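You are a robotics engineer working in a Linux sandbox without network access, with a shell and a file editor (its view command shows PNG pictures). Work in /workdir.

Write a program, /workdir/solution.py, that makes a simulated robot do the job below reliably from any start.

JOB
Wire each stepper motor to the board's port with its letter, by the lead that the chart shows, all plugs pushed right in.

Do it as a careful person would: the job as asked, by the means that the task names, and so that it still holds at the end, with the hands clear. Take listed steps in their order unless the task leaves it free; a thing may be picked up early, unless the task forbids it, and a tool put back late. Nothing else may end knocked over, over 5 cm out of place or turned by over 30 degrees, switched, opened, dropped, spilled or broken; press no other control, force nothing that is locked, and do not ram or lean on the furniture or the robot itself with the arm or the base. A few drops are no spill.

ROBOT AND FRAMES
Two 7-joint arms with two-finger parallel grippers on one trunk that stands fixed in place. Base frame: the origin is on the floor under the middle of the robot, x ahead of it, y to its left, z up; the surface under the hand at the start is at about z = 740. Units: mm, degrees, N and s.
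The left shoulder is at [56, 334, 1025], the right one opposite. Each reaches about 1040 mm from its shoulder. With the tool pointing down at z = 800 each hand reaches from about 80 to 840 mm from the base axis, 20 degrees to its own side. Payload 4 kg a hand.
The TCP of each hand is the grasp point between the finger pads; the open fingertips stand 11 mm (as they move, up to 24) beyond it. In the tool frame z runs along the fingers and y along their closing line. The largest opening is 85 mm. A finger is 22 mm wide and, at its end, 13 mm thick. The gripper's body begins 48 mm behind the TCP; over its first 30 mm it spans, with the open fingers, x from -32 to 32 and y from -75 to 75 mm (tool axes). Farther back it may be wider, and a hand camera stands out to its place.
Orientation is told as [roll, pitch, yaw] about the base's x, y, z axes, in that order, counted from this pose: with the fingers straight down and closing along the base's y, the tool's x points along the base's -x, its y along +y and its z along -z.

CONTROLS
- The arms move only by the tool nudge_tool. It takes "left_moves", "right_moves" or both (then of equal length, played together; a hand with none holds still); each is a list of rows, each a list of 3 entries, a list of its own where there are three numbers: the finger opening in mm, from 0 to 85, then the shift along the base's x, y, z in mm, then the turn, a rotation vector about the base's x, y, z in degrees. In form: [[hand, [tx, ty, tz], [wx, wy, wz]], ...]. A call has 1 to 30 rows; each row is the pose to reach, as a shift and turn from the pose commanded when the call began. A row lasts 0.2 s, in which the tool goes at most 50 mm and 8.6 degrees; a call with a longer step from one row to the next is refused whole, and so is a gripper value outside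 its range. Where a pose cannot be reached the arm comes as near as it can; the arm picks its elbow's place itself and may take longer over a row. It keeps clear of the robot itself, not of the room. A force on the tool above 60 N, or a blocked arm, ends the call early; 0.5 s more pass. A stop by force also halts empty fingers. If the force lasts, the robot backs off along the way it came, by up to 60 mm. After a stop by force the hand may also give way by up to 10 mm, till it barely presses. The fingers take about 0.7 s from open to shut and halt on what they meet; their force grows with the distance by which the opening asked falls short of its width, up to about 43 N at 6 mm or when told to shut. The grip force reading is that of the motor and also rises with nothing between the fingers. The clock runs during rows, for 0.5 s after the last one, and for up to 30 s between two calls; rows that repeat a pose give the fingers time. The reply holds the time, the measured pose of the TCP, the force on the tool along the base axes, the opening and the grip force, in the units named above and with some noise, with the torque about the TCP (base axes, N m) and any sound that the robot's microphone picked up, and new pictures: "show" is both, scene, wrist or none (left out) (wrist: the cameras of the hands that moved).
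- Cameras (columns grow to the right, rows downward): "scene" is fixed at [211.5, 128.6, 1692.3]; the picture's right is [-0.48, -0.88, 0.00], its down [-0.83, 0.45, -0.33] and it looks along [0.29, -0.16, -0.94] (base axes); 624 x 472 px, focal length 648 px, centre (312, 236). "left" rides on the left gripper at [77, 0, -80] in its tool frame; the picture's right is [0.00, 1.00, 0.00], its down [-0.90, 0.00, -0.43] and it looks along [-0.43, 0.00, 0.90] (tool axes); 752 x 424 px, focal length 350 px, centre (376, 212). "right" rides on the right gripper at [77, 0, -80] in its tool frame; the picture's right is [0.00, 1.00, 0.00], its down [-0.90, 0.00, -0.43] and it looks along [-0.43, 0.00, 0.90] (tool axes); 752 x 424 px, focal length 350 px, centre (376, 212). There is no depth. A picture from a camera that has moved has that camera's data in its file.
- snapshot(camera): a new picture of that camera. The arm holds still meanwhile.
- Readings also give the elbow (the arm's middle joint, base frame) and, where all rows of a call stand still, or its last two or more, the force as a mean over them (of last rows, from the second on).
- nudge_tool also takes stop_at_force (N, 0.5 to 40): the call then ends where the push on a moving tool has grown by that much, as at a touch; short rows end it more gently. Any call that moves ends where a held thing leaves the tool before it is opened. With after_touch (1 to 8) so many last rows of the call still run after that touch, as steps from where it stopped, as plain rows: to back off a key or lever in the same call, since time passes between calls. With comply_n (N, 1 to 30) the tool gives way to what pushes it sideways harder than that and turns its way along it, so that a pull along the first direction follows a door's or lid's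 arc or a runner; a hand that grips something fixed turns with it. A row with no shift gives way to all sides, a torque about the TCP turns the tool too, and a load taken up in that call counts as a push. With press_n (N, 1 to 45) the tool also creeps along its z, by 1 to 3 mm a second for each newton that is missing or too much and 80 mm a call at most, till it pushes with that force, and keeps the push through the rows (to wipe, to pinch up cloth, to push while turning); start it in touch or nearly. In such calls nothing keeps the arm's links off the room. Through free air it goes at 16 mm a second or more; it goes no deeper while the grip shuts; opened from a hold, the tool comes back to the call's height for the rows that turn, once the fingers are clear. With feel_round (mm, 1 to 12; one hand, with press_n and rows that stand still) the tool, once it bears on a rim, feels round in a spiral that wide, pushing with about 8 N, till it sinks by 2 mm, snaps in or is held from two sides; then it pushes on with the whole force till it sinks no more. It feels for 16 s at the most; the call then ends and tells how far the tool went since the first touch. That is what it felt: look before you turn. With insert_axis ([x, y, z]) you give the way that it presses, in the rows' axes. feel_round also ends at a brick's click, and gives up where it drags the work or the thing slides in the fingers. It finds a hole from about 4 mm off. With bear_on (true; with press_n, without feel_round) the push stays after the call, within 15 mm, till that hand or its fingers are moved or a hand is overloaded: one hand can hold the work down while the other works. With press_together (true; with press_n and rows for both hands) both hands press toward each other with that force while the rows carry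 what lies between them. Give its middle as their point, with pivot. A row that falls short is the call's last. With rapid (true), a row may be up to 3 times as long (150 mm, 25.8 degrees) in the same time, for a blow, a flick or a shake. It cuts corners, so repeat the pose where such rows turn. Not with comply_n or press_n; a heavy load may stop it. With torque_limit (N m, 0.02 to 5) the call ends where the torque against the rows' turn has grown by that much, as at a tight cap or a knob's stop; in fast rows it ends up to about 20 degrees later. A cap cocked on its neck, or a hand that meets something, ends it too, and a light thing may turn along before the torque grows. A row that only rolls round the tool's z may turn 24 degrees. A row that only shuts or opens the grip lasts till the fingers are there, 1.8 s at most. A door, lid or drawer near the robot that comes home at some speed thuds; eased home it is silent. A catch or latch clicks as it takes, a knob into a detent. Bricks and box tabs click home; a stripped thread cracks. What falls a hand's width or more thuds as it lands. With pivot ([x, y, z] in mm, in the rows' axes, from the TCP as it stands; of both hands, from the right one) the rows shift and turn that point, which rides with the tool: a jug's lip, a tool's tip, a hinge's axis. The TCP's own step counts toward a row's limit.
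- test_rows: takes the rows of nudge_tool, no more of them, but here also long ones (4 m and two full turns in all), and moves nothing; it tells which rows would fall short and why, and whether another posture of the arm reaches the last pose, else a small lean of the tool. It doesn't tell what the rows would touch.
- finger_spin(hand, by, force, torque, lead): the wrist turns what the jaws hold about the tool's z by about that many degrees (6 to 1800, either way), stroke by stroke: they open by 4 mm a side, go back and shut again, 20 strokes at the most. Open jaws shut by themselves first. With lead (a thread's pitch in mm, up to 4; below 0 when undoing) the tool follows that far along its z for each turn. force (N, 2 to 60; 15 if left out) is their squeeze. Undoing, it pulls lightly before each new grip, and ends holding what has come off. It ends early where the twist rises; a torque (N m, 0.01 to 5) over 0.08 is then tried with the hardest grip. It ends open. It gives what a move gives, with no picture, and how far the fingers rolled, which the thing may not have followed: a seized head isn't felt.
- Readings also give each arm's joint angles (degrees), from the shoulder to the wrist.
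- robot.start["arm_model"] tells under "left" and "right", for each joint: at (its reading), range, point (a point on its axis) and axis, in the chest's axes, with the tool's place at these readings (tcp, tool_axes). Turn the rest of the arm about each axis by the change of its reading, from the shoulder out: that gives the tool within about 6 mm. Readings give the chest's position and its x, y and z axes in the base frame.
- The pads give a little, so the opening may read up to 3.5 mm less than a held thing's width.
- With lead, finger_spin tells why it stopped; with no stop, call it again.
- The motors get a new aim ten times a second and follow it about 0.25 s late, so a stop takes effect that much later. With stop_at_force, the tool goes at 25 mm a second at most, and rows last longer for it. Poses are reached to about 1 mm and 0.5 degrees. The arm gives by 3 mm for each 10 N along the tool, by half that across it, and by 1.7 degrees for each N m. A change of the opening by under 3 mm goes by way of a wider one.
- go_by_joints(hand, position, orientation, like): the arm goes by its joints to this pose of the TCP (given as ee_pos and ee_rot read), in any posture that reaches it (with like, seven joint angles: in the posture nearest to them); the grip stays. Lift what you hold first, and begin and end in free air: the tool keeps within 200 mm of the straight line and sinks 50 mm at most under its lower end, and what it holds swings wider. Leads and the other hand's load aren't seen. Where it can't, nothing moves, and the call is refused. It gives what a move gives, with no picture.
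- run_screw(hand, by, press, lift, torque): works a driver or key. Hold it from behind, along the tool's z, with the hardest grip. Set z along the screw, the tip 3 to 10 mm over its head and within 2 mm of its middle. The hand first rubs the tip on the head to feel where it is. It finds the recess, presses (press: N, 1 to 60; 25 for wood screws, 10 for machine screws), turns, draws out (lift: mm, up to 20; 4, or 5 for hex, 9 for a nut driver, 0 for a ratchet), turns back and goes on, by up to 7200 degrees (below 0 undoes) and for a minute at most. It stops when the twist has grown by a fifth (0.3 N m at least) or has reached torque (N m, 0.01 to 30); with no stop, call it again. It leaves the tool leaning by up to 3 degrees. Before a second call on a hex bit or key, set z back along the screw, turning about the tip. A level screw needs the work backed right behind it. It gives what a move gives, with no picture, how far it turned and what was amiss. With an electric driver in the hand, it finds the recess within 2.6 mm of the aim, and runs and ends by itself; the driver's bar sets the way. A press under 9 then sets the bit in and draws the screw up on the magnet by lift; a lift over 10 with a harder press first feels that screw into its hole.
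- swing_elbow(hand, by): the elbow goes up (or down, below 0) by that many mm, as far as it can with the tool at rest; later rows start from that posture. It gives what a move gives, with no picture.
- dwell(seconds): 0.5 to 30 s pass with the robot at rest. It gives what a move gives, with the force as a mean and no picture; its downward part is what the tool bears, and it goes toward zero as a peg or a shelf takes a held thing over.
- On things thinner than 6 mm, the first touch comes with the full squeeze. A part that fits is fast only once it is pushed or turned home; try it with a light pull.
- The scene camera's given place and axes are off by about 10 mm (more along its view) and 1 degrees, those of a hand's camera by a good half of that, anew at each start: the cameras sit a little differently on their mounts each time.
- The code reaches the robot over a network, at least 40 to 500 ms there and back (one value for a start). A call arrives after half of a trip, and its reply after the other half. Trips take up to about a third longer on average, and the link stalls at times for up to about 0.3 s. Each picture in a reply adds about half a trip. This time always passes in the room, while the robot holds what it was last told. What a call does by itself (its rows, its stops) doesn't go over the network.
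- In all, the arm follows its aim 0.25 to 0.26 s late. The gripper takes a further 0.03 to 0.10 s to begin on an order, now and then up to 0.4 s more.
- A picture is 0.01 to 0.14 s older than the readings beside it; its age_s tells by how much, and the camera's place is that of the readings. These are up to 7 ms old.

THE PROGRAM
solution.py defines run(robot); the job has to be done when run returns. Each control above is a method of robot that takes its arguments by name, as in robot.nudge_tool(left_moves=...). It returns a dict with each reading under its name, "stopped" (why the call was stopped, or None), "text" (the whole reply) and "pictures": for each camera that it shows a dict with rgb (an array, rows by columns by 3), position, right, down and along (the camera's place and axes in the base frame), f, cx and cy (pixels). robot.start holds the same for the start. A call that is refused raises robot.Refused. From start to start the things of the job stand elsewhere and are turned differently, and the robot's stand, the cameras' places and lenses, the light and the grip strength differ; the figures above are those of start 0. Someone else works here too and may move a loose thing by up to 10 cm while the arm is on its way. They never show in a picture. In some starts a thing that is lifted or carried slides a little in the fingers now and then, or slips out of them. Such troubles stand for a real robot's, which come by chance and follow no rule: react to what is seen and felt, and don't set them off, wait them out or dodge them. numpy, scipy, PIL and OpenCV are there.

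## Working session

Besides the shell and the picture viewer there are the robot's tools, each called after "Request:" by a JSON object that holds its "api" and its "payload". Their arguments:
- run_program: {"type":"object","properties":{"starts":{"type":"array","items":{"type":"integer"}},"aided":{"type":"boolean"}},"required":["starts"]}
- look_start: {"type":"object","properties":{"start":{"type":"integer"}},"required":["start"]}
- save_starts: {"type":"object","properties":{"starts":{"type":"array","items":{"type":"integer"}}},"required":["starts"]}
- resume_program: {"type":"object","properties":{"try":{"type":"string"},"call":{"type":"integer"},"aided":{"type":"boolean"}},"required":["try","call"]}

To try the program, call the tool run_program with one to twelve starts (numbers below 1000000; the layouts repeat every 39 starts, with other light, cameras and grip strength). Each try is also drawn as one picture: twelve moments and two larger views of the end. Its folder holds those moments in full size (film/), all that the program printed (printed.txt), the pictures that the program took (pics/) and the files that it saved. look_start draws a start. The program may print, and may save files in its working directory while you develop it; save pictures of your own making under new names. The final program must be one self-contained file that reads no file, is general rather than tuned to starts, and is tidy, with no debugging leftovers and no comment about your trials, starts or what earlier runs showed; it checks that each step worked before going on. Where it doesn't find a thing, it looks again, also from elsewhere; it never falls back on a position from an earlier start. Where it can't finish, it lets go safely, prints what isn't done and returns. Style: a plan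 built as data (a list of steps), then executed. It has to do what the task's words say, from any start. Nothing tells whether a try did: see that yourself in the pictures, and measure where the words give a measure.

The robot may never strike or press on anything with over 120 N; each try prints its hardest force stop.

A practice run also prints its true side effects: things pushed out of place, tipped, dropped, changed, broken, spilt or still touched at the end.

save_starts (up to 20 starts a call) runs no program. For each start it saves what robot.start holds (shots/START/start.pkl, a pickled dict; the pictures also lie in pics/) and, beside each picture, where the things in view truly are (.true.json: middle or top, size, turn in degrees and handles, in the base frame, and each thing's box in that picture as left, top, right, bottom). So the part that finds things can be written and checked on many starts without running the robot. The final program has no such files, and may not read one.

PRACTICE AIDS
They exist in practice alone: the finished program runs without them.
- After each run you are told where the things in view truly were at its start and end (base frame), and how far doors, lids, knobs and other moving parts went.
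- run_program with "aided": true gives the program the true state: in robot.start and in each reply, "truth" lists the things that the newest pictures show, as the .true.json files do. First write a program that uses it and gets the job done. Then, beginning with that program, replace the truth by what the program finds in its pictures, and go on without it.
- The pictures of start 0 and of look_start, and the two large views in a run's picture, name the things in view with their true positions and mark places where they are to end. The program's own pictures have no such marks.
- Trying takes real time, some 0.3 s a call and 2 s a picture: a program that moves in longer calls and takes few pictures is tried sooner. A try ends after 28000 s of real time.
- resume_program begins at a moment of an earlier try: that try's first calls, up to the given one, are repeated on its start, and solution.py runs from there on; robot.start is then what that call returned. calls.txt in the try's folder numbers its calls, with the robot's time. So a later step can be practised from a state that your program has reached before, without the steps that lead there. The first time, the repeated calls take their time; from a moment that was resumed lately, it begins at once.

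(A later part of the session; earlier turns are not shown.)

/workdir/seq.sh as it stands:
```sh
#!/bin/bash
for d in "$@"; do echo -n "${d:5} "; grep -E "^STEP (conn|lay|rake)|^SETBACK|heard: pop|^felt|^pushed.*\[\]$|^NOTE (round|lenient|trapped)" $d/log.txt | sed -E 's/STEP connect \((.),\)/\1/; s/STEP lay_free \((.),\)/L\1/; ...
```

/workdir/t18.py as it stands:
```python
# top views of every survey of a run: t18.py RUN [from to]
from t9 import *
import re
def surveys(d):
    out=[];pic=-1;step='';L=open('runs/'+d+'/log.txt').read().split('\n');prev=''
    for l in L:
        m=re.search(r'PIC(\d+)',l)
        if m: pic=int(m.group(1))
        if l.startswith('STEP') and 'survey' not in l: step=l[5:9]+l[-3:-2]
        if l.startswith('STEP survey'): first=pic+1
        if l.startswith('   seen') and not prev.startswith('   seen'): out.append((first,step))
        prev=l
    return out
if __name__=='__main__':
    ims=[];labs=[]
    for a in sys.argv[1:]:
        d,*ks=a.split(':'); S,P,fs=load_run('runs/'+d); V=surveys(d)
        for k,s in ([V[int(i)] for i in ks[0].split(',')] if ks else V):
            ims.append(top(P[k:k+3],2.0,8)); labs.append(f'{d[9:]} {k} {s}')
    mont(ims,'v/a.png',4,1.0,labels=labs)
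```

Request:
{"api": "run_program", "payload": {"starts": [123,149,139,142,120,124,129,133,134,137,138,141]}}

```text
start 123: the program ran to its end; ended at 569 s after 230 calls; force stops 0; side effects: none; picture: runs/017_start123/film.png
truly, at the start (base frame, mm): green motor lead middle [401.0, -76.0, 743.0]; green plug middle [282.0, 63.0, 746.0], turned 40.0 degrees; green plug middle [518.0, -215.0, 746.0], turned -140.0 degrees; red motor lead middle [478.0, 62.0, 743.0]; red plug middle [333.0, 173.0, 746.0], turned 53.0 degrees; red plug middle [624.0, -48.0, 746.0], turned -127.0 degrees; yellow motor lead middle [676.0, -71.0, 743.0]; yellow plug middle [542.0, 51.0, 746.0], turned 40.0 degrees; yellow plug middle [831.0, -165.0, 746.0], turned -114.0 degrees; blue motor lead middle [554.0, -54.0, 743.0]; blue plug middle [395.0, 37.0, 746.0], turned 61.0 degrees; blue plug middle [713.0, -143.0, 746.0], turned -120.0 degrees; wiring chart middle [755.0, 209.0, 873.0], turned -44.0 degrees
truly, at the end (base frame, mm): green motor lead middle [574.0, -80.0, 769.0]; green plug middle [553.0, 56.0, 780.0], turned -45.0 degrees; green plug middle [704.0, -95.0, 780.0], turned -45.0 degrees; red motor lead middle [435.0, 42.0, 760.0]; red plug middle [477.0, 131.0, 780.0], turned -45.0 degrees; red plug middle [528.0, 81.0, 780.0], turned -45.0 degrees; yellow motor lead middle [562.0, -88.0, 761.0]; yellow plug middle [604.0, 4.0, 780.0], turned -45.0 degrees; yellow plug middle [655.0, -46.0, 780.0], turned -45.0 degrees; blue motor lead middle [444.0, 50.0, 767.0]; blue plug middle [428.0, 181.0, 780.0], turned -45.0 degrees; blue plug middle [579.0, 30.0, 780.0], turned -45.0 degrees; wiring chart middle [755.0, 209.0, 873.0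], turned -44.0 degrees
truly, parts that move: little finger link turns from 0 (shut) to 95 (open) degrees: 85 at the start, 85 to 85 on the way, 85 at the end; little finger tip turns from 0 (shut) to 95 (open) degrees: 85 at the start, 85 to 85 on the way, 85 at the end
lay_free (port X) failed: the lead slipped out of the fingers
All eight plugs are right in.

start 149: the program ran to its end; ended at 462 s after 206 calls; force stops 0; side effects: none; picture: runs/017_start149/film.png
truly, at the start (base frame, mm): green motor lead middle [516.0, -106.0, 743.0]; green plug middle [361.0, -13.0, 746.0], turned 53.0 degrees; green plug middle [685.0, -152.0, 746.0], turned -91.0 degrees; red motor lead middle [550.0, -127.0, 745.0]; red plug middle [444.0, 13.0, 746.0], turned 24.0 degrees; red plug middle [697.0, -231.0, 746.0], turned -119.0 degrees; yellow motor lead middle [633.0, -33.0, 743.0]; yellow plug middle [491.0, 82.0, 746.0], turned 51.0 degrees; yellow plug middle [775.0, -148.0, 746.0], turned -129.0 degrees; blue motor lead middle [476.0, 65.0, 743.0]; blue plug middle [338.0, 184.0, 746.0], turned 49.0 degrees; blue plug middle [615.0, -54.0, 746.0], turned -131.0 degrees; wiring chart middle [715.0, 222.0, 873.0], turned -47.0 degrees
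truly, at the end (base frame, mm): green motor lead middle [577.0, -69.0, 767.0]; green plug middle [553.0, 55.0, 780.0], turned -45.0 degrees; green plug middle [704.0, -95.0, 780.0], turned -45.0 degrees; red motor lead middle [484.0, 32.0, 767.0]; red plug middle [478.0, 131.0, 780.0], turned -45.0 degrees; red plug middle [528.0, 81.0, 780.0], turned -45.0 degrees; yellow motor lead middle [586.0, -78.0, 765.0]; yellow plug middle [604.0, 5.0, 780.0], turned -47.0 degrees; yellow plug middle [655.0, -50.0, 781.0], turned -34.0 degrees; blue motor lead middle [446.0, 54.0, 757.0]; blue plug middle [428.0, 181.0, 780.0], turned -45.0 degrees; blue plug middle [579.0, 30.0, 780.0], turned -45.0 degrees; wiring chart middle [715.0, 222.0, 873.0], turned -47.0 degrees
truly, parts that move: little finger link turns from 0 (shut) to 95 (open) degrees: 85 at the start, 85 to 85 on the way, 85 at the end; little finger tip turns from 0 (shut) to 95 (open) degrees: 85 at the start, 85 to 85 on the way, 85 at the end
All eight plugs are right in.

start 139: the program ran to its end; ended at 428 s after 193 calls; force stops 0; side effects: none; picture: runs/017_start139/film.png
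truly, at the start (base frame, mm): green motor lead middle [487.0, -191.0, 743.0]; green plug middle [351.0, -70.0, 746.0], turned 48.0 degrees; green plug middle [623.0, -313.0, 746.0], turned -132.0 degrees; red motor lead middle [551.0, -137.0, 744.0]; red plug middle [396.0, -45.0, 746.0], turned 53.0 degrees; red plug middle [714.0, -218.0, 746.0], turned -120.0 degrees; yellow motor lead middle [544.0, -93.0, 744.0]; yellow plug middle [449.0, 62.0, 746.0], turned 33.0 degrees; yellow plug middle [633.0, -253.0, 746.0], turned -150.0 degrees; blue motor lead middle [516.0, -47.0, 743.0]; blue plug middle [393.0, 86.0, 746.0], turned 40.0 degrees; blue plug middle [624.0, -190.0, 747.0], turned -152.0 degrees; wiring chart middle [774.0, 108.0, 873.0], turned -44.0 degrees
truly, at the end (base frame, mm): green motor lead middle [574.0, -150.0, 766.0]; green plug middle [553.0, -15.0, 780.0], turned -45.0 degrees; green plug middle [704.0, -166.0, 780.0], turned -45.0 degrees; red motor lead middle [464.0, -44.0, 760.0]; red plug middle [478.0, 60.0, 780.0], turned -45.0 degrees; red plug middle [528.0, 10.0, 780.0], turned -44.0 degrees; yellow motor lead middle [554.0, -130.0, 761.0]; yellow plug middle [604.0, -67.0, 782.0], turned -45.0 degrees; yellow plug middle [655.0, -117.0, 780.0], turned -45.0 degrees; blue motor lead middle [446.0, -21.0, 760.0]; blue plug middle [428.0, 110.0, 780.0], turned -45.0 degrees; blue plug middle [579.0, -41.0, 780.0], turned -45.0 degrees; wiring chart middle [774.0, 108.0, 873.0], turned -44.0 degrees
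truly, parts that move: little finger link turns from 0 (shut) to 95 (open) degrees: 85 at the start, 85 to 85 on the way, 85 at the end; little finger tip turns from 0 (shut) to 95 (open) degrees: 85 at the start, 85 to 85 on the way, 85 at the end
All eight plugs are right in.

start 142: the program ran to its end; ended at 636 s after 271 calls; force stops 0; side effects: none; picture: runs/017_start142/film.png
truly, at the start (base frame, mm): green motor lead middle [528.0, -142.0, 743.0]; green plug middle [416.0, 1.0, 746.0], turned 43.0 degrees; green plug middle [635.0, -289.0, 746.0], turned -144.0 degrees; red motor lead middle [415.0, -10.0, 746.0]; red plug middle [268.0, 92.0, 746.0], turned 49.0 degrees; red plug middle [587.0, -58.0, 749.0], turned -92.0 degrees; yellow motor lead middle [479.0, -56.0, 744.0]; yellow plug middle [371.0, 90.0, 746.0], turned 37.0 degrees; yellow plug middle [582.0, -206.0, 746.0], turned -145.0 degrees; blue motor lead middle [550.0, -38.0, 743.0]; blue plug middle [450.0, 115.0, 746.0], turned 33.0 degrees; blue plug middle [650.0, -191.0, 746.0], turned -147.0 degrees; wiring chart middle [710.0, 238.0, 873.0], turned -45.0 degrees; printed robot hand middle [818.0, -272.0, 818.0], turned -45.0 degrees
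truly, at the end (base frame, mm): green motor lead middle [553.0, -146.0, 752.0]; green plug middle [424.0, -73.0, 748.0], turned -54.0 degrees; green plug middle [704.0, -95.0, 780.0], turned -45.0 degrees; red motor lead middle [433.0, 43.0, 763.0]; red plug middle [477.0, 131.0, 780.0], turned -45.0 degrees; red plug middle [528.0, 81.0, 780.0], turned -45.0 degrees; yellow motor lead middle [579.0, -98.0, 761.0]; yellow plug middle [604.0, 5.0, 780.0], turned -45.0 degrees; yellow plug middle [655.0, -46.0, 780.0], turned -44.0 degrees; blue motor lead middle [473.0, 76.0, 771.0]; blue plug middle [428.0, 181.0, 780.0], turned -45.0 degrees; blue plug middle [579.0, 30.0, 780.0], turned -45.0 degrees; wiring chart middle [710.0, 238.0, 873.0], turned -45.0 degrees
truly, parts that move: little finger link turns from 0 (shut) to 95 (open) degrees: 85 at the start, 85 to 85 on the way, 85 at the end; little finger tip turns from 0 (shut) to 95 (open) degrees: 85 at the start, 85 to 85 on the way, 85 at the end
connect (port Y) failed: the fingers shut to 7.2 mm
connect (port Y) failed: the arm stopped on its way (None)
Not done: the green plug in port Y

start 120: the program ran to its end; ended at 377 s after 164 calls; force stops 0; side effects: none; picture: runs/017_start120/film.png
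truly, at the start (base frame, mm): green motor lead middle [435.0, -45.0, 743.0]; green plug middle [303.0, 81.0, 746.0], turned 46.0 degrees; green plug middle [566.0, -172.0, 746.0], turned -134.0 degrees; red motor lead middle [432.0, 44.0, 744.0]; red plug middle [280.0, 143.0, 746.0], turned 53.0 degrees; red plug middle [600.0, -24.0, 747.0], turned -102.0 degrees; yellow motor lead middle [540.0, -37.0, 743.0]; yellow plug middle [444.0, 118.0, 746.0], turned 32.0 degrees; yellow plug middle [635.0, -193.0, 746.0], turned -148.0 degrees; blue motor lead middle [518.0, 24.0, 743.0]; blue plug middle [440.0, 189.0, 746.0], turned 26.0 degrees; blue plug middle [584.0, -146.0, 747.0], turned -164.0 degrees; wiring chart middle [753.0, 259.0, 873.0], turned -46.0 degrees; printed robot hand middle [818.0, -202.0, 818.0], turned -45.0 degrees
truly, at the end (base frame, mm): green motor lead middle [574.0, -8.0, 765.0]; green plug middle [553.0, 126.0, 780.0], turned -45.0 degrees; green plug middle [704.0, -25.0, 780.0], turned -45.0 degrees; red motor lead middle [431.0, 115.0, 761.0]; red plug middle [478.0, 202.0, 780.0], turned -45.0 degrees; red plug middle [528.0, 152.0, 780.0], turned -45.0 degrees; yellow motor lead middle [567.0, -22.0, 762.0]; yellow plug middle [604.0, 75.0, 780.0], turned -45.0 degrees; yellow plug middle [655.0, 25.0, 780.0], turned -45.0 degrees; blue motor lead middle [445.0, 121.0, 762.0]; blue plug middle [428.0, 252.0, 780.0], turned -45.0 degrees; blue plug middle [579.0, 101.0, 780.0], turned -45.0 degrees; wiring chart middle [753.0, 259.0, 873.0], turned -46.0 degrees
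truly, parts that move: little finger link turns from 0 (shut) to 95 (open) degrees: 85 at the start, 85 to 85 on the way, 85 at the end; little finger tip turns from 0 (shut) to 95 (open) degrees: 85 at the start, 85 to 85 on the way, 85 at the end
All eight plugs are right in.

start 124: the program ran to its end; ended at 407 s after 180 calls; force stops 0; side effects: none; picture: runs/017_start124/film.png
truly, at the start (base frame, mm): green motor lead middle [565.0, -76.0, 743.0]; green plug middle [413.0, 24.0, 746.0], turned 57.0 degrees; green plug middle [717.0, -177.0, 746.0], turned -124.0 degrees; red motor lead middle [427.0, -90.0, 743.0]; red plug middle [283.0, 22.0, 746.0], turned 52.0 degrees; red plug middle [571.0, -202.0, 746.0], turned -128.0 degrees; yellow motor lead middle [495.0, 69.0, 743.0]; yellow plug middle [366.0, 199.0, 746.0], turned 45.0 degrees; yellow plug middle [623.0, -61.0, 746.0], turned -135.0 degrees; blue motor lead middle [534.0, -3.0, 743.0]; blue plug middle [416.0, 136.0, 746.0], turned 44.0 degrees; blue plug middle [631.0, -157.0, 747.0], turned -155.0 degrees; wiring chart middle [773.0, 166.0, 873.0], turned -49.0 degrees
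truly, at the end (base frame, mm): green motor lead middle [575.0, -79.0, 763.0]; green plug middle [553.0, 56.0, 780.0], turned -45.0 degrees; green plug middle [704.0, -95.0, 780.0], turned -45.0 degrees; red motor lead middle [432.0, 44.0, 761.0]; red plug middle [477.0, 131.0, 780.0], turned -45.0 degrees; red plug middle [528.0, 81.0, 780.0], turned -45.0 degrees; yellow motor lead middle [566.0, -92.0, 762.0]; yellow plug middle [604.0, 5.0, 780.0], turned -45.0 degrees; yellow plug middle [655.0, -46.0, 780.0], turned -45.0 degrees; blue motor lead middle [444.0, 49.0, 768.0]; blue plug middle [428.0, 181.0, 780.0], turned -45.0 degrees; blue plug middle [579.0, 30.0, 780.0], turned -45.0 degrees; wiring chart middle [773.0, 166.0, 873.0], turned -49.0 degrees
truly, parts that move: little finger link turns from 0 (shut) to 95 (open) degrees: 85 at the start, 85 to 85 on the way, 85 at the end; little finger tip turns from 0 (shut) to 95 (open) degrees: 85 at the start, 85 to 85 on the way, 85 at the end
lay_free (motor Z) failed: the fingers shut to 0.0 mm
All eight plugs are right in.

start 129: the program ran to its end; ended at 376 s after 163 calls; force stops 0; side effects: none; picture: runs/017_start129/film.png
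truly, at the start (base frame, mm): green motor lead middle [477.0, -11.0, 743.0]; green plug middle [342.0, 111.0, 746.0], turned 48.0 degrees; green plug middle [611.0, -135.0, 746.0], turned -132.0 degrees; red motor lead middle [482.0, 59.0, 743.0]; red plug middle [350.0, 184.0, 746.0], turned 47.0 degrees; red plug middle [616.0, -66.0, 746.0], turned -133.0 degrees; yellow motor lead middle [628.0, 55.0, 744.0]; yellow plug middle [535.0, 212.0, 747.0], turned 27.0 degrees; yellow plug middle [734.0, -93.0, 746.0], turned -142.0 degrees; blue motor lead middle [522.0, 162.0, 743.0]; blue plug middle [376.0, 269.0, 746.0], turned 49.0 degrees; blue plug middle [668.0, 55.0, 746.0], turned -133.0 degrees; wiring chart middle [746.0, 324.0, 873.0], turned -46.0 degrees
truly, at the end (base frame, mm): green motor lead middle [608.0, 27.0, 769.0]; green plug middle [589.0, 162.0, 780.0], turned -45.0 degrees; green plug middle [739.0, 11.0, 780.0], turned -45.0 degrees; red motor lead middle [467.0, 150.0, 762.0]; red plug middle [513.0, 237.0, 780.0], turned -45.0 degrees; red plug middle [563.0, 187.0, 780.0], turned -45.0 degrees; yellow motor lead middle [601.0, 14.0, 762.0]; yellow plug middle [640.0, 111.0, 780.0], turned -45.0 degrees; yellow plug middle [690.0, 60.0, 780.0], turned -45.0 degrees; blue motor lead middle [480.0, 157.0, 763.0]; blue plug middle [463.0, 287.0, 780.0], turned -45.0 degrees; blue plug middle [614.0, 136.0, 780.0], turned -45.0 degrees; wiring chart middle [746.0, 324.0, 873.0], turned -46.0 degrees
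All eight plugs are right in.

start 133: the program ran to its end; ended at 465 s after 169 calls; force stops 0; side effects: none; picture: runs/017_start133/film.png
truly, at the start (base frame, mm): green motor lead middle [277.0, -199.0, 743.0]; green plug middle [278.0, -16.0, 746.0], turned 0.0 degrees; green plug middle [275.0, -381.0, 746.0], turned 180.0 degrees; red motor lead middle [326.0, -372.0, 743.0]; red plug middle [311.0, -190.0, 746.0], turned 5.0 degrees; red plug middle [343.0, -553.0, 746.0], turned -175.0 degrees; yellow motor lead middle [466.0, -263.0, 743.0]; yellow plug middle [464.0, -81.0, 746.0], turned 0.0 degrees; yellow plug middle [467.0, -446.0, 746.0], turned -180.0 degrees; blue motor lead middle [400.0, -354.0, 743.0]; blue plug middle [357.0, -176.0, 746.0], turned 14.0 degrees; blue plug middle [443.0, -531.0, 746.0], turned -166.0 degrees; printed robot hand middle [436.0, -671.0, 818.0], turned -90.0 degrees; little finger link middle [380.0, -833.0, 795.0], turned to 85.0 degrees (shut 0.0, open 95.0); printed little finger middle [397.0, -833.0, 780.0], turned -90.0 degrees; little finger tip middle [361.0, -834.0, 782.0], turned to 85.0 degrees (shut 0.0, open 95.0)
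truly, at the end (base frame, mm): green motor lead middle [399.0, -362.0, 768.0]; green plug middle [480.0, -252.0, 780.0], turned -90.0 degrees; green plug middle [480.0, -465.0, 780.0], turned -90.0 degrees; red motor lead middle [387.0, -174.0, 761.0]; red plug middle [480.0, -145.0, 780.0], turned -90.0 degrees; red plug middle [481.0, -216.0, 780.0], turned -90.0 degrees; yellow motor lead middle [385.0, -365.0, 761.0]; yellow plug middle [481.0, -324.0, 780.0], turned -90.0 degrees; yellow plug middle [480.0, -395.0, 780.0], turned -90.0 degrees; blue motor lead middle [400.0, -178.0, 763.0]; blue plug middle [480.0, -75.0, 780.0], turned -90.0 degrees; blue plug middle [480.0, -288.0, 780.0], turned -90.0 degrees; wiring chart middle [722.0, -239.0, 873.0], turned -92.0 degrees
truly, parts that move: little finger link turns from 0 (shut) to 95 (open) degrees: 85 at the start, 85 to 85 on the way, 85 at the end; little finger tip turns from 0 (shut) to 95 (open) degrees: 85 at the start, 85 to 85 on the way, 85 at the end
All eight plugs are right in.

start 134: the program ran to its end; ended at 380 s after 180 calls; force stops 0; side effects: none; picture: runs/017_start134/film.png
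truly, at the start (base frame, mm): green motor lead middle [499.0, -142.0, 743.0]; green plug middle [352.0, -35.0, 746.0], turned 54.0 degrees; green plug middle [647.0, -250.0, 746.0], turned -126.0 degrees; red motor lead middle [416.0, -15.0, 743.0]; red plug middle [292.0, 119.0, 746.0], turned 43.0 degrees; red plug middle [541.0, -148.0, 746.0], turned -137.0 degrees; yellow motor lead middle [479.0, -5.0, 743.0]; yellow plug middle [353.0, 128.0, 746.0], turned 43.0 degrees; yellow plug middle [603.0, -139.0, 746.0], turned -137.0 degrees; blue motor lead middle [589.0, -20.0, 743.0]; blue plug middle [458.0, 106.0, 746.0], turned 46.0 degrees; blue plug middle [722.0, -146.0, 746.0], turned -134.0 degrees; wiring chart middle [765.0, 191.0, 873.0], turned -49.0 degrees; printed robot hand middle [818.0, -272.0, 818.0], turned -45.0 degrees
truly, at the end (base frame, mm): green motor lead middle [573.0, -80.0, 771.0]; green plug middle [553.0, 55.0, 780.0], turned -45.0 degrees; green plug middle [704.0, -95.0, 780.0], turned -45.0 degrees; red motor lead middle [460.0, 25.0, 762.0]; red plug middle [478.0, 131.0, 780.0], turned -45.0 degrees; red plug middle [528.0, 81.0, 780.0], turned -45.0 degrees; yellow motor lead middle [544.0, -54.0, 767.0]; yellow plug middle [603.0, 3.0, 781.0], turned -42.0 degrees; yellow plug middle [654.0, -46.0, 780.0], turned -45.0 degrees; blue motor lead middle [445.0, 51.0, 763.0]; blue plug middle [428.0, 181.0, 780.0], turned -45.0 degrees; blue plug middle [579.0, 30.0, 780.0], turned -45.0 degrees; wiring chart middle [765.0, 191.0, 873.0], turned -49.0 degrees
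All eight plugs are right in.

start 137: the program ran to its end; ended at 402 s after 177 calls; force stops 0; side effects: none; picture: runs/017_start137/film.png
truly, at the start (base frame, mm): green motor lead middle [459.0, -120.0, 743.0]; green plug middle [331.0, 10.0, 746.0], turned 44.0 degrees; green plug middle [586.0, -251.0, 746.0], turned -136.0 degrees; red motor lead middle [446.0, -24.0, 743.0]; red plug middle [329.0, 116.0, 746.0], turned 40.0 degrees; red plug middle [565.0, -162.0, 746.0], turned -140.0 degrees; yellow motor lead middle [536.0, -67.0, 743.0]; yellow plug middle [405.0, 59.0, 746.0], turned 46.0 degrees; yellow plug middle [667.0, -195.0, 746.0], turned -134.0 degrees; blue motor lead middle [515.0, 71.0, 743.0]; blue plug middle [387.0, 201.0, 746.0], turned 45.0 degrees; blue plug middle [644.0, -59.0, 746.0], turned -135.0 degrees; wiring chart middle [710.0, 239.0, 873.0], turned -47.0 degrees
truly, at the end (base frame, mm): green motor lead middle [573.0, -79.0, 768.0]; green plug middle [553.0, 56.0, 780.0], turned -45.0 degrees; green plug middle [704.0, -95.0, 780.0], turned -45.0 degrees; red motor lead middle [432.0, 44.0, 762.0]; red plug middle [478.0, 131.0, 780.0], turned -45.0 degrees; red plug middle [528.0, 81.0, 780.0], turned -45.0 degrees; yellow motor lead middle [568.0, -93.0, 761.0]; yellow plug middle [604.0, 5.0, 780.0], turned -45.0 degrees; yellow plug middle [655.0, -46.0, 780.0], turned -45.0 degrees; blue motor lead middle [445.0, 51.0, 762.0]; blue plug middle [428.0, 180.0, 780.0], turned -44.0 degrees; blue plug middle [579.0, 30.0, 780.0], turned -45.0 degrees; wiring chart middle [710.0, 239.0, 873.0], turned -47.0 degrees
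truly, parts that move: little finger link turns from 0 (shut) to 95 (open) degrees: 85 at the start, 85 to 85 on the way, 85 at the end; little finger tip turns from 0 (shut) to 95 (open) degrees: 85 at the start, 85 to 85 on the way, 85 at the end
All eight plugs are right in.

start 138: the program ran to its end; ended at 446 s after 177 calls; force stops 0; side effects: none; picture: runs/017_start138/film.png
truly, at the start (base frame, mm): green motor lead middle [507.0, -15.0, 744.0]; green plug middle [345.0, 60.0, 747.0], turned 75.0 degrees; green plug middle [653.0, -123.0, 746.0], turned -130.0 degrees; red motor lead middle [427.0, 58.0, 743.0]; red plug middle [324.0, 209.0, 746.0], turned 39.0 degrees; red plug middle [534.0, -90.0, 746.0], turned -140.0 degrees; yellow motor lead middle [636.0, 85.0, 743.0]; yellow plug middle [511.0, 218.0, 746.0], turned 43.0 degrees; yellow plug middle [761.0, -48.0, 746.0], turned -137.0 degrees; blue motor lead middle [559.0, 112.0, 743.0]; blue plug middle [434.0, 245.0, 746.0], turned 43.0 degrees; blue plug middle [685.0, -20.0, 746.0], turned -137.0 degrees; printed robot hand middle [854.0, -166.0, 818.0], turned -45.0 degrees
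truly, at the end (base frame, mm): green motor lead middle [609.0, 27.0, 765.0]; green plug middle [589.0, 162.0, 780.0], turned -45.0 degrees; green plug middle [739.0, 11.0, 780.0], turned -45.0 degrees; red motor lead middle [467.0, 150.0, 762.0]; red plug middle [513.0, 237.0, 780.0], turned -45.0 degrees; red plug middle [563.0, 187.0, 780.0], turned -45.0 degrees; yellow motor lead middle [591.0, 59.0, 762.0]; yellow plug middle [640.0, 111.0, 780.0], turned -45.0 degrees; yellow plug middle [690.0, 60.0, 780.0], turned -45.0 degrees; blue motor lead middle [482.0, 157.0, 758.0]; blue plug middle [463.0, 287.0, 780.0], turned -45.0 degrees; blue plug middle [614.0, 136.0, 780.0], turned -45.0 degrees; wiring chart middle [789.0, 288.0, 873.0], turned -47.0 degrees
truly, parts that move: little finger link turns from 0 (shut) to 95 (open) degrees: 85 at the start, 85 to 85 on the way, 85 at the end; little finger tip turns from 0 (shut) to 95 (open) degrees: 85 at the start, 85 to 85 on the way, 85 at the end
All eight plugs are right in.

start 141: the program ran to its end; ended at 470 s after 185 calls; force stops 0; side effects: none; picture: runs/017_start141/film.png
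truly, at the start (base frame, mm): green motor lead middle [538.0, -139.0, 743.0]; green plug middle [375.0, -57.0, 747.0], turned 68.0 degrees; green plug middle [696.0, -230.0, 746.0], turned -120.0 degrees; red motor lead middle [447.0, -108.0, 743.0]; red plug middle [333.0, 34.0, 746.0], turned 42.0 degrees; red plug middle [560.0, -252.0, 746.0], turned -142.0 degrees; yellow motor lead middle [635.0, -31.0, 743.0]; yellow plug middle [495.0, 85.0, 746.0], turned 49.0 degrees; yellow plug middle [769.0, -156.0, 746.0], turned -136.0 degrees; blue motor lead middle [506.0, 31.0, 743.0]; blue plug middle [356.0, 135.0, 746.0], turned 56.0 degrees; blue plug middle [656.0, -73.0, 746.0], turned -125.0 degrees; wiring chart middle [775.0, 186.0, 873.0], turned -48.0 degrees
truly, at the end (base frame, mm): green motor lead middle [575.0, -82.0, 770.0]; green plug middle [554.0, 55.0, 780.0], turned -43.0 degrees; green plug middle [704.0, -95.0, 780.0], turned -45.0 degrees; red motor lead middle [432.0, 44.0, 762.0]; red plug middle [478.0, 131.0, 780.0], turned -45.0 degrees; red plug middle [528.0, 81.0, 780.0], turned -45.0 degrees; yellow motor lead middle [565.0, -92.0, 763.0]; yellow plug middle [604.0, 4.0, 780.0], turned -45.0 degrees; yellow plug middle [654.0, -46.0, 780.0], turned -45.0 degrees; blue motor lead middle [445.0, 50.0, 763.0]; blue plug middle [428.0, 181.0, 780.0], turned -45.0 degrees; blue plug middle [579.0, 30.0, 780.0], turned -45.0 degrees; wiring chart middle [775.0, 186.0, 873.0], turned -48.0 degrees
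truly, parts that move: little finger link turns from 0 (shut) to 95 (open) degrees: 85 at the start, 85 to 85 on the way, 85 at the end; little finger tip turns from 0 (shut) to 95 (open) degrees: 85 at the start, 85 to 85 on the way, 85 at the end
All eight plugs are right in.
```

```bash
cd /workdir; ./seq.sh runs/017_*; ./sl.sh 017_start142
```

```text
017_start120 L5 1 2 R0 4 m 0 3 7 6 5 o All eight plugs are right in.
017_start123 L6 L2 ! R5 L6 1 2 L5 6 L5 5 4 o 0 7 3 All eight plugs are right in.
017_start124 L0 ! L4 L0 6 5 7 3 m 1 2 o 4 o 0 All eight plugs are right in.
017_start129 R5 L5 0 4 6 5 m 1 2 o 3 7 All eight plugs are right in.
017_start133 R6 R5 L5 6 5 4 o 0 1 2 o 7 3 All eight plugs are right in.
017_start134 L5 0 4 6 5 m 1 2 o POP 6 3 7 All eight plugs are right in.
017_start137 R4 L5 0 4 6 L5 5 1 2 o 3 7 m All eight plugs are right in.
017_start138 R5 0 4 6 5 o L3 3 7 1 2 All eight plugs are right in.
017_start139 R5 L5 1 L4 2 0 4 6 L5 5 o 3 7 All eight plugs are right in.
017_start141 R4 L5 6 L5 5 7 3 4 o POP 7 0 1 2 All eight plugs are right in.
017_start142 L0 L5 1 2 0 4 5 o 3 ! 3 m ! L6 6 7 L3 Not done: the green plug in port Y
017_start149 L5 L1 L2 0 4 6 1 L5 2 L5 5 o 3 o 7 m All eight plugs are right in.
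lay_0 @8 < 19 12046573 > | move [-200,-88,25] y167 l-0.0 r0.0 ((4.79),True) | grasp blue [-100,-48,24] y167 l-0.0 r0.0 18 12 1.89 | NOTE stage 5 6.9 2.8
lay_5 @12 < 18 12046573 > | move [-203,-137,31] y171 l10 r0.0 ((9.13),True) | grasp yellow [-163,-117,30] y171 l10 r0.0 24 0.0 4.0
conn1 @16 < 17 12045637 > | grasp red [-239,-188,26] y-178 l8.0 r0.0 24 0.0 0.17
conn2 @21 < 11 2045637 > | grasp red [91,-65,26] y52 l8.0 r0.0 24 0.0 0.17
conn0 @26 < 17 045637 > | grasp blue [-226,-83,26] y166 l8.0 r0.0 24 0.0 0.17
conn4 @31 < 11 43756 > | grasp blue [83,-106,26] y18 l8.0 r0.0 24 0.0 0.17
conn5 @36 < 16 5637 > | NOTE round [[-129,-170,62],[-117,-207,62]] | grasp yellow [-207,-136,26] y176 l8.0 r0.0 24 0.0 0.17
conn3 @41 < 10 637 > | grasp green [-32,-125,27] y162 l8.0 r0.0 24 0.0 5.17 | NOTE slide [ 34. -11.   0.] | closer green 1.55 [2.4 6.7] [0.71 0.72 0.75 0.72] | SETBACK the fingers shut to 7.2 mm
conn3 @45 < 14 637 > | grasp green [-45,-122,27] y162 l24 r0.0 24 0.0 11.72 | NOTE slide [ 34. -11.   0.] | closer green 1.17 [ 2.8 32] [0.81 0.75 0.66 0.58] | pushed ([-17,-15,40],[-0.4,1.0,89]) [] | pressed ([-17,-14,40],[-0.3,1.5,89]) [] | SETBACK the arm stopped on its way (None)
lay_6 @51 < 11 637 set> | move [278,-169,30] y2.3 l10 r0.0 ((11),True) | grasp yellow [298,-189,29] y2.3 l10 r0.0 24 0.0 1.83
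conn6 @55 < 9.7 637 > | grasp yellow [280,-171,29] y12 l-0.0 r0.0 20 0.0 4.85 | NOTE stage 3 5.9 5.1 | NOTE stage 3 5.9 5.1
conn7 @60 < 15 73 > | grasp green [258,-202,26] y-12 l8.0 r-0.0 24 0.0 0.17
lay_3 @65 < 12 3 set> | move [140,-214,25] y164 l-0.0 r0.0 ((11.15),True) | grasp green [20,-134,24] y164 l-0.0 r0.0 18 84 1.87
lay_3 @69 < 9.5 3 set> | move [69,-177,29] y-176 l10 r0.0 ((3.08),True) | grasp green [-30,-217,28] y-176 l10 r0.0 24 0.0 0.0
lay_3 @73 < 10 3 set> | move [30,-198,25] y167 l-0.0 r0.0 ((4.7),True) | grasp green [10,-178,24] y167 l-0.0 r0.0 18 20 1.89
lay_3 @77 < 10 3 set> | move [101,-206,25] y161 l-0.0 r0.0 ((6.2),True) | grasp green [61,-206,24] y161 l-0.0 r0.0 18 60 1.86
lay_3 @81 < 11 3 set> | move [77,-177,30] y174 l-0.0 r0.0 ((3.6),True) | grasp green [-22,-197,29] y174 l-0.0 r0.0 24 0.0 0.83
lay_3 @85 < 11 3 set> | move [95,-202,25] y155 l-0.0 r0.0 ((6.17),True) | grasp green [35,-182,24] y155 l-0.0 r0.0 18 44 1.83
clea  @89 < 12 3 set>
```

```bash
cd /workdir && python3 t18.py 017_start142 && python3 -c "
from PIL import Image; print(Image.open('v/a.png').size)"
```

```text
(1480, 925)
```

View /workdir/v/a.png

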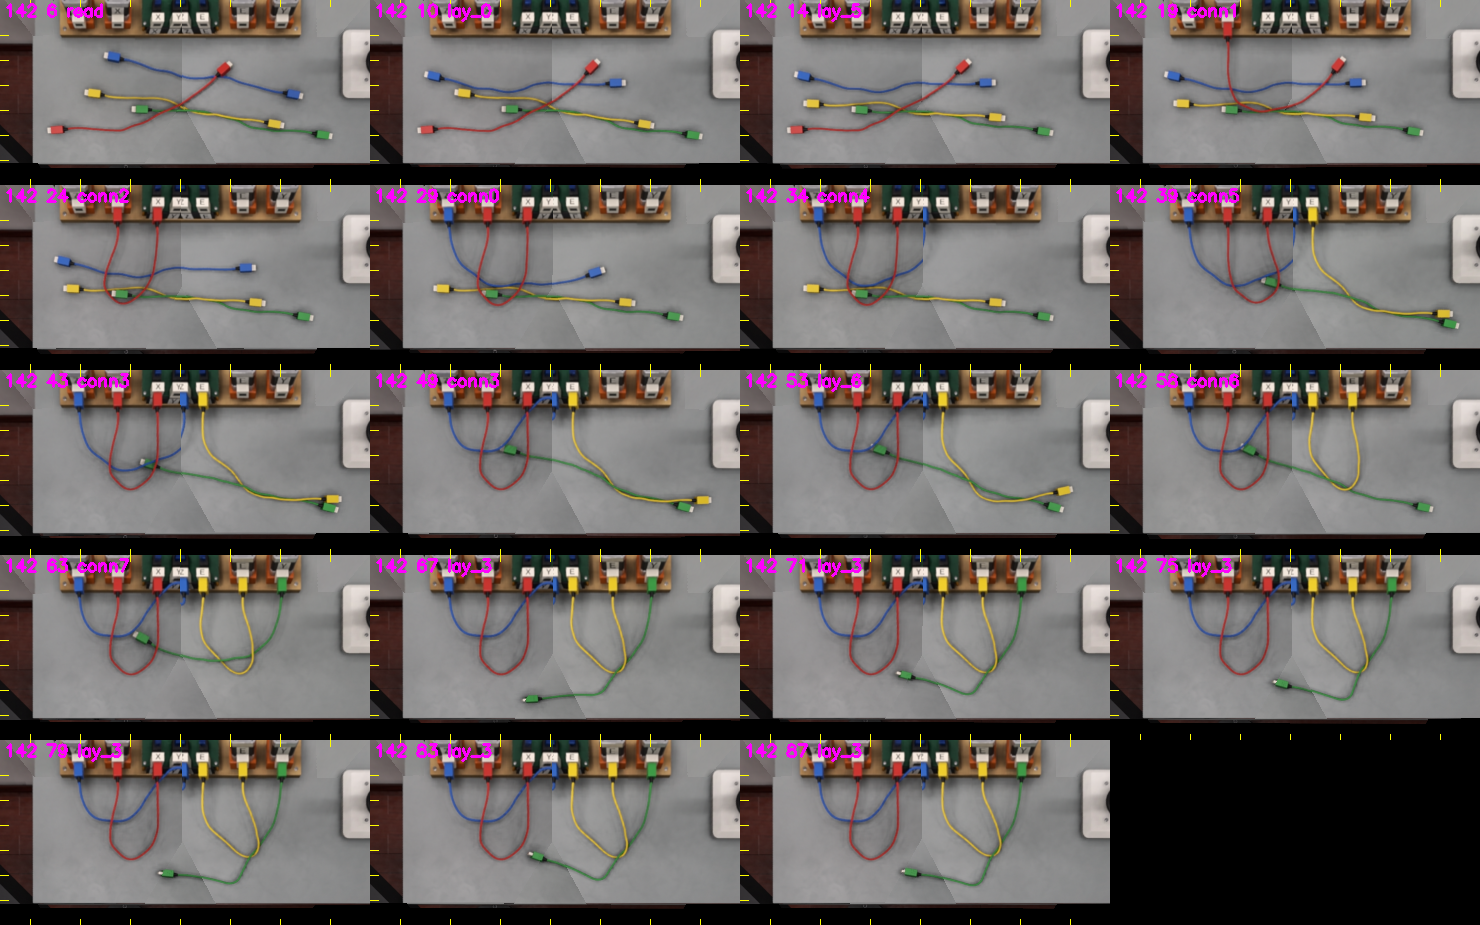

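```bash
cd /workdir && grep -nE "seen green|^STEP (conn|lay)" runs/017_start142/log.txt | tail -42 | cut -c1-140; awk '/^STEP connect \(3/{n++} n==2' runs/017_start142/log.txt | head -40 | cut -c1-190
```

```text
154:STEP connect (0,)
179:   seen green ([245.1, -191.9, 6.9], [1.0, -0.6, -9.5]) 1.77 
180:   seen green ([-117.3, -147.7, 7.1], [-1.9, 1.2, 173.5]) 1.74 
187:STEP connect (4,)
213:   seen green ([245.7, -191.9, 6.1], [0.4, -0.6, -9.5]) 1.77 
214:   seen green ([-117.5, -147.5, 6.4], [-2.3, 1.2, 173.0]) 1.75 
221:STEP connect (5,)
248:   seen green ([316.3, -206.9, 7.2], [3.5, -0.5, -11.9]) 1.76 
249:   seen green ([-38.8, -123.7, 7.5], [-1.6, 3.8, 162.6]) 1.6 
257:STEP connect (3,)
277:   seen green ([295.1, -204.2, 7.1], [1.3, -1.4, -14.4]) 1.77 
278:   seen green ([-60.9, -117.9, 7.0], [-2.6, 0.7, 162.4]) 1.17 
284:STEP connect (3,)
315:   seen green ([266.0, -202.2, 6.5], [1.3, -0.8, -17.4]) 1.77 
316:   seen green ([-80.6, -88.9, 6.6], [-3.1, 0.3, 165.2]) 1.63 
322:STEP lay_free (6,)
342:   seen green ([266.1, -202.9, 6.8], [0.9, -0.5, -16.4]) 1.77 
343:   seen green ([-80.9, -89.2, 7.5], [-3.1, -0.8, 159.7]) 1.67 
349:STEP connect (6,)
375:   seen green ([264.7, -203.5, 7.0], [1.2, -0.4, -12.5]) 1.77 
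376:   seen green ([-82.0, -89.1, 6.8], [-3.5, -1.0, 154.2]) 1.69 
386:STEP connect (7,)
412:   seen green ([-75.7, -95.2, 6.5], [-2.9, -0.2, 150.4]) 1.73 
413:   seen green ([195.2, -11.0, 40.0], [-0.0, -0.4, 91.2]) 1.69 socket 7
421:STEP lay_free (3,)
441:   seen green ([-37.1, -217.8, 9.1], [91.7, -5.0, -176.4]) 1.74 
442:   seen green ([195.3, -11.0, 40.0], [-0.2, -0.6, 91.3]) 1.68 socket 7
448:STEP lay_free (3,)
468:   seen green ([-30.0, -170.0, 9.3], [89.9, -4.3, 165.5]) 1.76 
469:   seen green ([195.1, -11.0, 40.0], [-0.3, -0.4, 90.6]) 1.68 socket 7
475:STEP lay_free (3,)
495:   seen green ([-17.1, -187.3, 8.6], [88.5, -5.3, 165.9]) 1.75 
496:   seen green ([195.3, -11.4, 40.0], [-0.2, -0.6, 90.2]) 1.68 socket 7
502:STEP lay_free (3,)
522:   seen green ([-25.6, -197.0, 9.0], [89.1, -1.7, 174.3]) 1.76 
523:   seen green ([195.1, -11.0, 40.0], [-0.2, -0.5, 90.4]) 1.69 socket 7
529:STEP lay_free (3,)
550:   seen green ([-26.4, -162.4, 9.0], [88.5, -4.0, 161.2]) 1.76 
551:   seen green ([195.1, -11.3, 40.0], [0.2, -0.5, 89.8]) 1.69 socket 7
557:STEP lay_free (3,)
577:   seen green ([-18.8, -194.9, 8.0], [89.2, -0.4, 170.2]) 1.77 
578:   seen green ([195.0, -11.1, 40.0], [-0.1, -0.7, 90.9]) 1.69 socket 7
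STEP connect (3,)
grasp green [-45.9, -122.6, 27.7] y162.4 l24.0 r0.0 24 0.0 11.72
NOTE slide [ 34. -11.   0.]
      t323.1 [5.8, -136.3, 65.8] y162.4 l23.8 r-0.2 F [-0.2, 0.4, -0.9] o 24.2 q [-14, 65, -65, 92, -139, -54, 62] PIC46  
closer green 1.17 [ 2.8 32.7] [0.81 0.75 0.66 0.58] ([-60.9, -117.7, 6.4], [-2.7, -1.9, 163.0])
      t324.5 [-2.4, -135.3, 50.2] y162.1 l24.2 r0.2 F [-0.8, -0.6, 0.3] o 24.2 q [-13, 67, -64, 92, -138, -52, 61]   
      t326.3 [-11.8, -135.0, 28.2] y162.4 l23.7 r-0.4 F [0.1, 1.1, 0.8] o 24.2 q [-11, 68, -62, 94, -136, -48, 59]   
      t328.7 [-46.3, -122.3, 27.7] y162.6 l24.2 r0.3 F [0.2, 0.1, 0.4] o 24.2 q [-7, 68, -62, 93, -136, -47, 56]   
down [-0.3  0.1  0. ]
      t330.4 [-46.0, -122.2, 27.9] y162.6 l24.2 r0.3 F [0.3, -0.1, -0.2] o 14.8 q [-7, 68, -62, 93, -136, -47, 56]   
      t334.9 [-17.5, -50.7, 60.8] y90.2 l24.3 r-0.2 F [-0.4, -0.6, -0.1] o 15.2 q [24, 43, -17, 102, -146, -13, -20] PIC47  
in hand ([-0.7, -0.0, -0.5], [-0.1, -0.2, 0.0]) [0.95] [-4.5 -0.  26.1]
      t336.1 [-18.1, -43.0, 61.8] y89.9 l23.9 r0.4 F [0.1, -1.3, 0.7] o 15.2 q [23, 44, -19, 100, -147, -16, -20]   
      t337.0 [-17.8, -37.5, 61.8] y90.0 l23.7 r-0.1 F [-0.2, -2.3, 0.0] o 15.2 q [24, 45, -19, 99, -147, -17, -20]   
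lined up ([-17.7, -22.9, 39.7], [-0.2, 0.3, 89.9])
      t339.4 [-18.0, -29.7, 62.7] y90.1 l23.0 r-0.3 F [-0.1, -2.5, -0.6] o 15.2 q [24, 46, -20, 97, -147, -19, -20]  stopped in row 8 (right hand): the force on the tool changed by as much a
pushed ([-17.9, -15.3, 40.4], [-0.4, 1.0, 89.9]) []
      t341.0 [-17.7, -28.7, 62.7] y90.0 l22.5 r-0.2 F [-0.7, -22.5, 7.8] o 15.0 q [23, 46, -21, 96, -147, -21, -19]   
pressed ([-17.6, -14.5, 40.3], [-0.3, 1.5, 89.9]) []
      t342.8 [-17.8, -31.2, 61.1] y89.9 l25.7 r0.2 F [1.6, 5.2, -4.4] o 15.0 q [24, 45, -18, 100, -145, -13, -22] PIC48  
SETBACK the arm stopped on its way (None)
      t344.8 [-17.9, -119.2, 47.2] y90.0 l25.5 r0.3 F [-0.2, 0.6, -1.1] o 15.0 q [28, 39, -7, 118, -143, 2, -25]   
      t346.4 [-18.0, -119.3, 28.0] y90.1 l25.5 r0.3 F [0.3, 0.6, -0.4] o 15.0 q [31, 41, -4, 118, -143, 5, -26]   
      t347.8 [-17.9, -119.1, 28.1] y90.1 l25.5 r0.3 F [-0.1, -0.0, -0.0] o 23.9 q [31, 41, -4, 118, -143, 5, -26]   
      t349.1 [-17.4, -139.6, 73.7] y90.1 l25.6 r0.2 F [-0.8, 0.6, 0.0] o 23.3 q [24, 34, -11, 120, -141, -1, -26]   
STEP survey ()
      t351.9 [-119.8, -131.7, 254.7] y89.8 l-3.0 r0.0 F [-0.3, 0.1, 1.0] o 84.5 q [28, 35, -36, 74, -160, -80, -18] PIC49  
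      t354.0 [1.1, -187.3, 232.3] y90.1 l8.0 r0.1 F [0.4, -0.3, -0.6] o 84.5 q [4, 23, -38, 98, -164, -56, -2] PIC50  
      t356.3 [127.9, -134.0, 255.0] y89.9 l-3.3 r0.1 F [0.5, 0.1, 0.5] o 84.5 q [6, 41, -33, 62, -158, -85, 9] PIC51  
   seen red ([-125.4, -11.5, 40.1], [0.5, -0.4, 89.7]) 1.7 socket 1
   seen red ([-54.3, -10.9, 40.0], [0.2, -1.1, 90.4]) 1.66 socket 2
   seen green ([266.0, -202.2, 6.5], [1.3, -0.8, -17.4]) 1.77 
   seen green ([-80.6, -88.9, 6.6], [-3.1, 0.3, 165.2]) 1.63 
   seen blue ([-195.4, -11.5, 40.0], [1.0, -0.6, 92.0]) 1.68 socket 0
   seen blue ([18.1, -10.7, 40.0], [-0.1, -0.9, 90.0]) 1.64 socket 4
   seen yellow ([300.3, -189.5, 9.6], [3.2, 2.6, 2.3]) 1.75 
   seen yellow ([54.1, -10.7, 40.0], [-0.0, -1.0, 89.8]) 1.65 socket 5
order 11.1 (6, 3, 7) set()
STEP lay_free (6,)
move [278.8, -169.6, 30.5] y2.3 l10.0 r0.0 (np.float64(11.1), True)
```

```bash
cd /workdir && cat v.py; python3 v.py 1.0 017_start142:47,48,50,88
```

```text
# v.py run:pic ... -> v/a.png (pictures turned upright)
from lib import *
from mont import mont
import sys
ims=[];labs=[];cache={}
for a in sys.argv[2:]:
    r,ks=a.split(':')
    if r not in cache: cache[r]=load_run('runs/'+r)
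    for k in ks.split(','):
        ims.append(bgr(cache[r][1][int(k)])[::-1,::-1].copy()); labs.append(r[4:].replace('start','')+':'+k)
mont(ims,'v/a.png',3 if len(ims)>4 else 2,float(sys.argv[1]),labels=labs)
```

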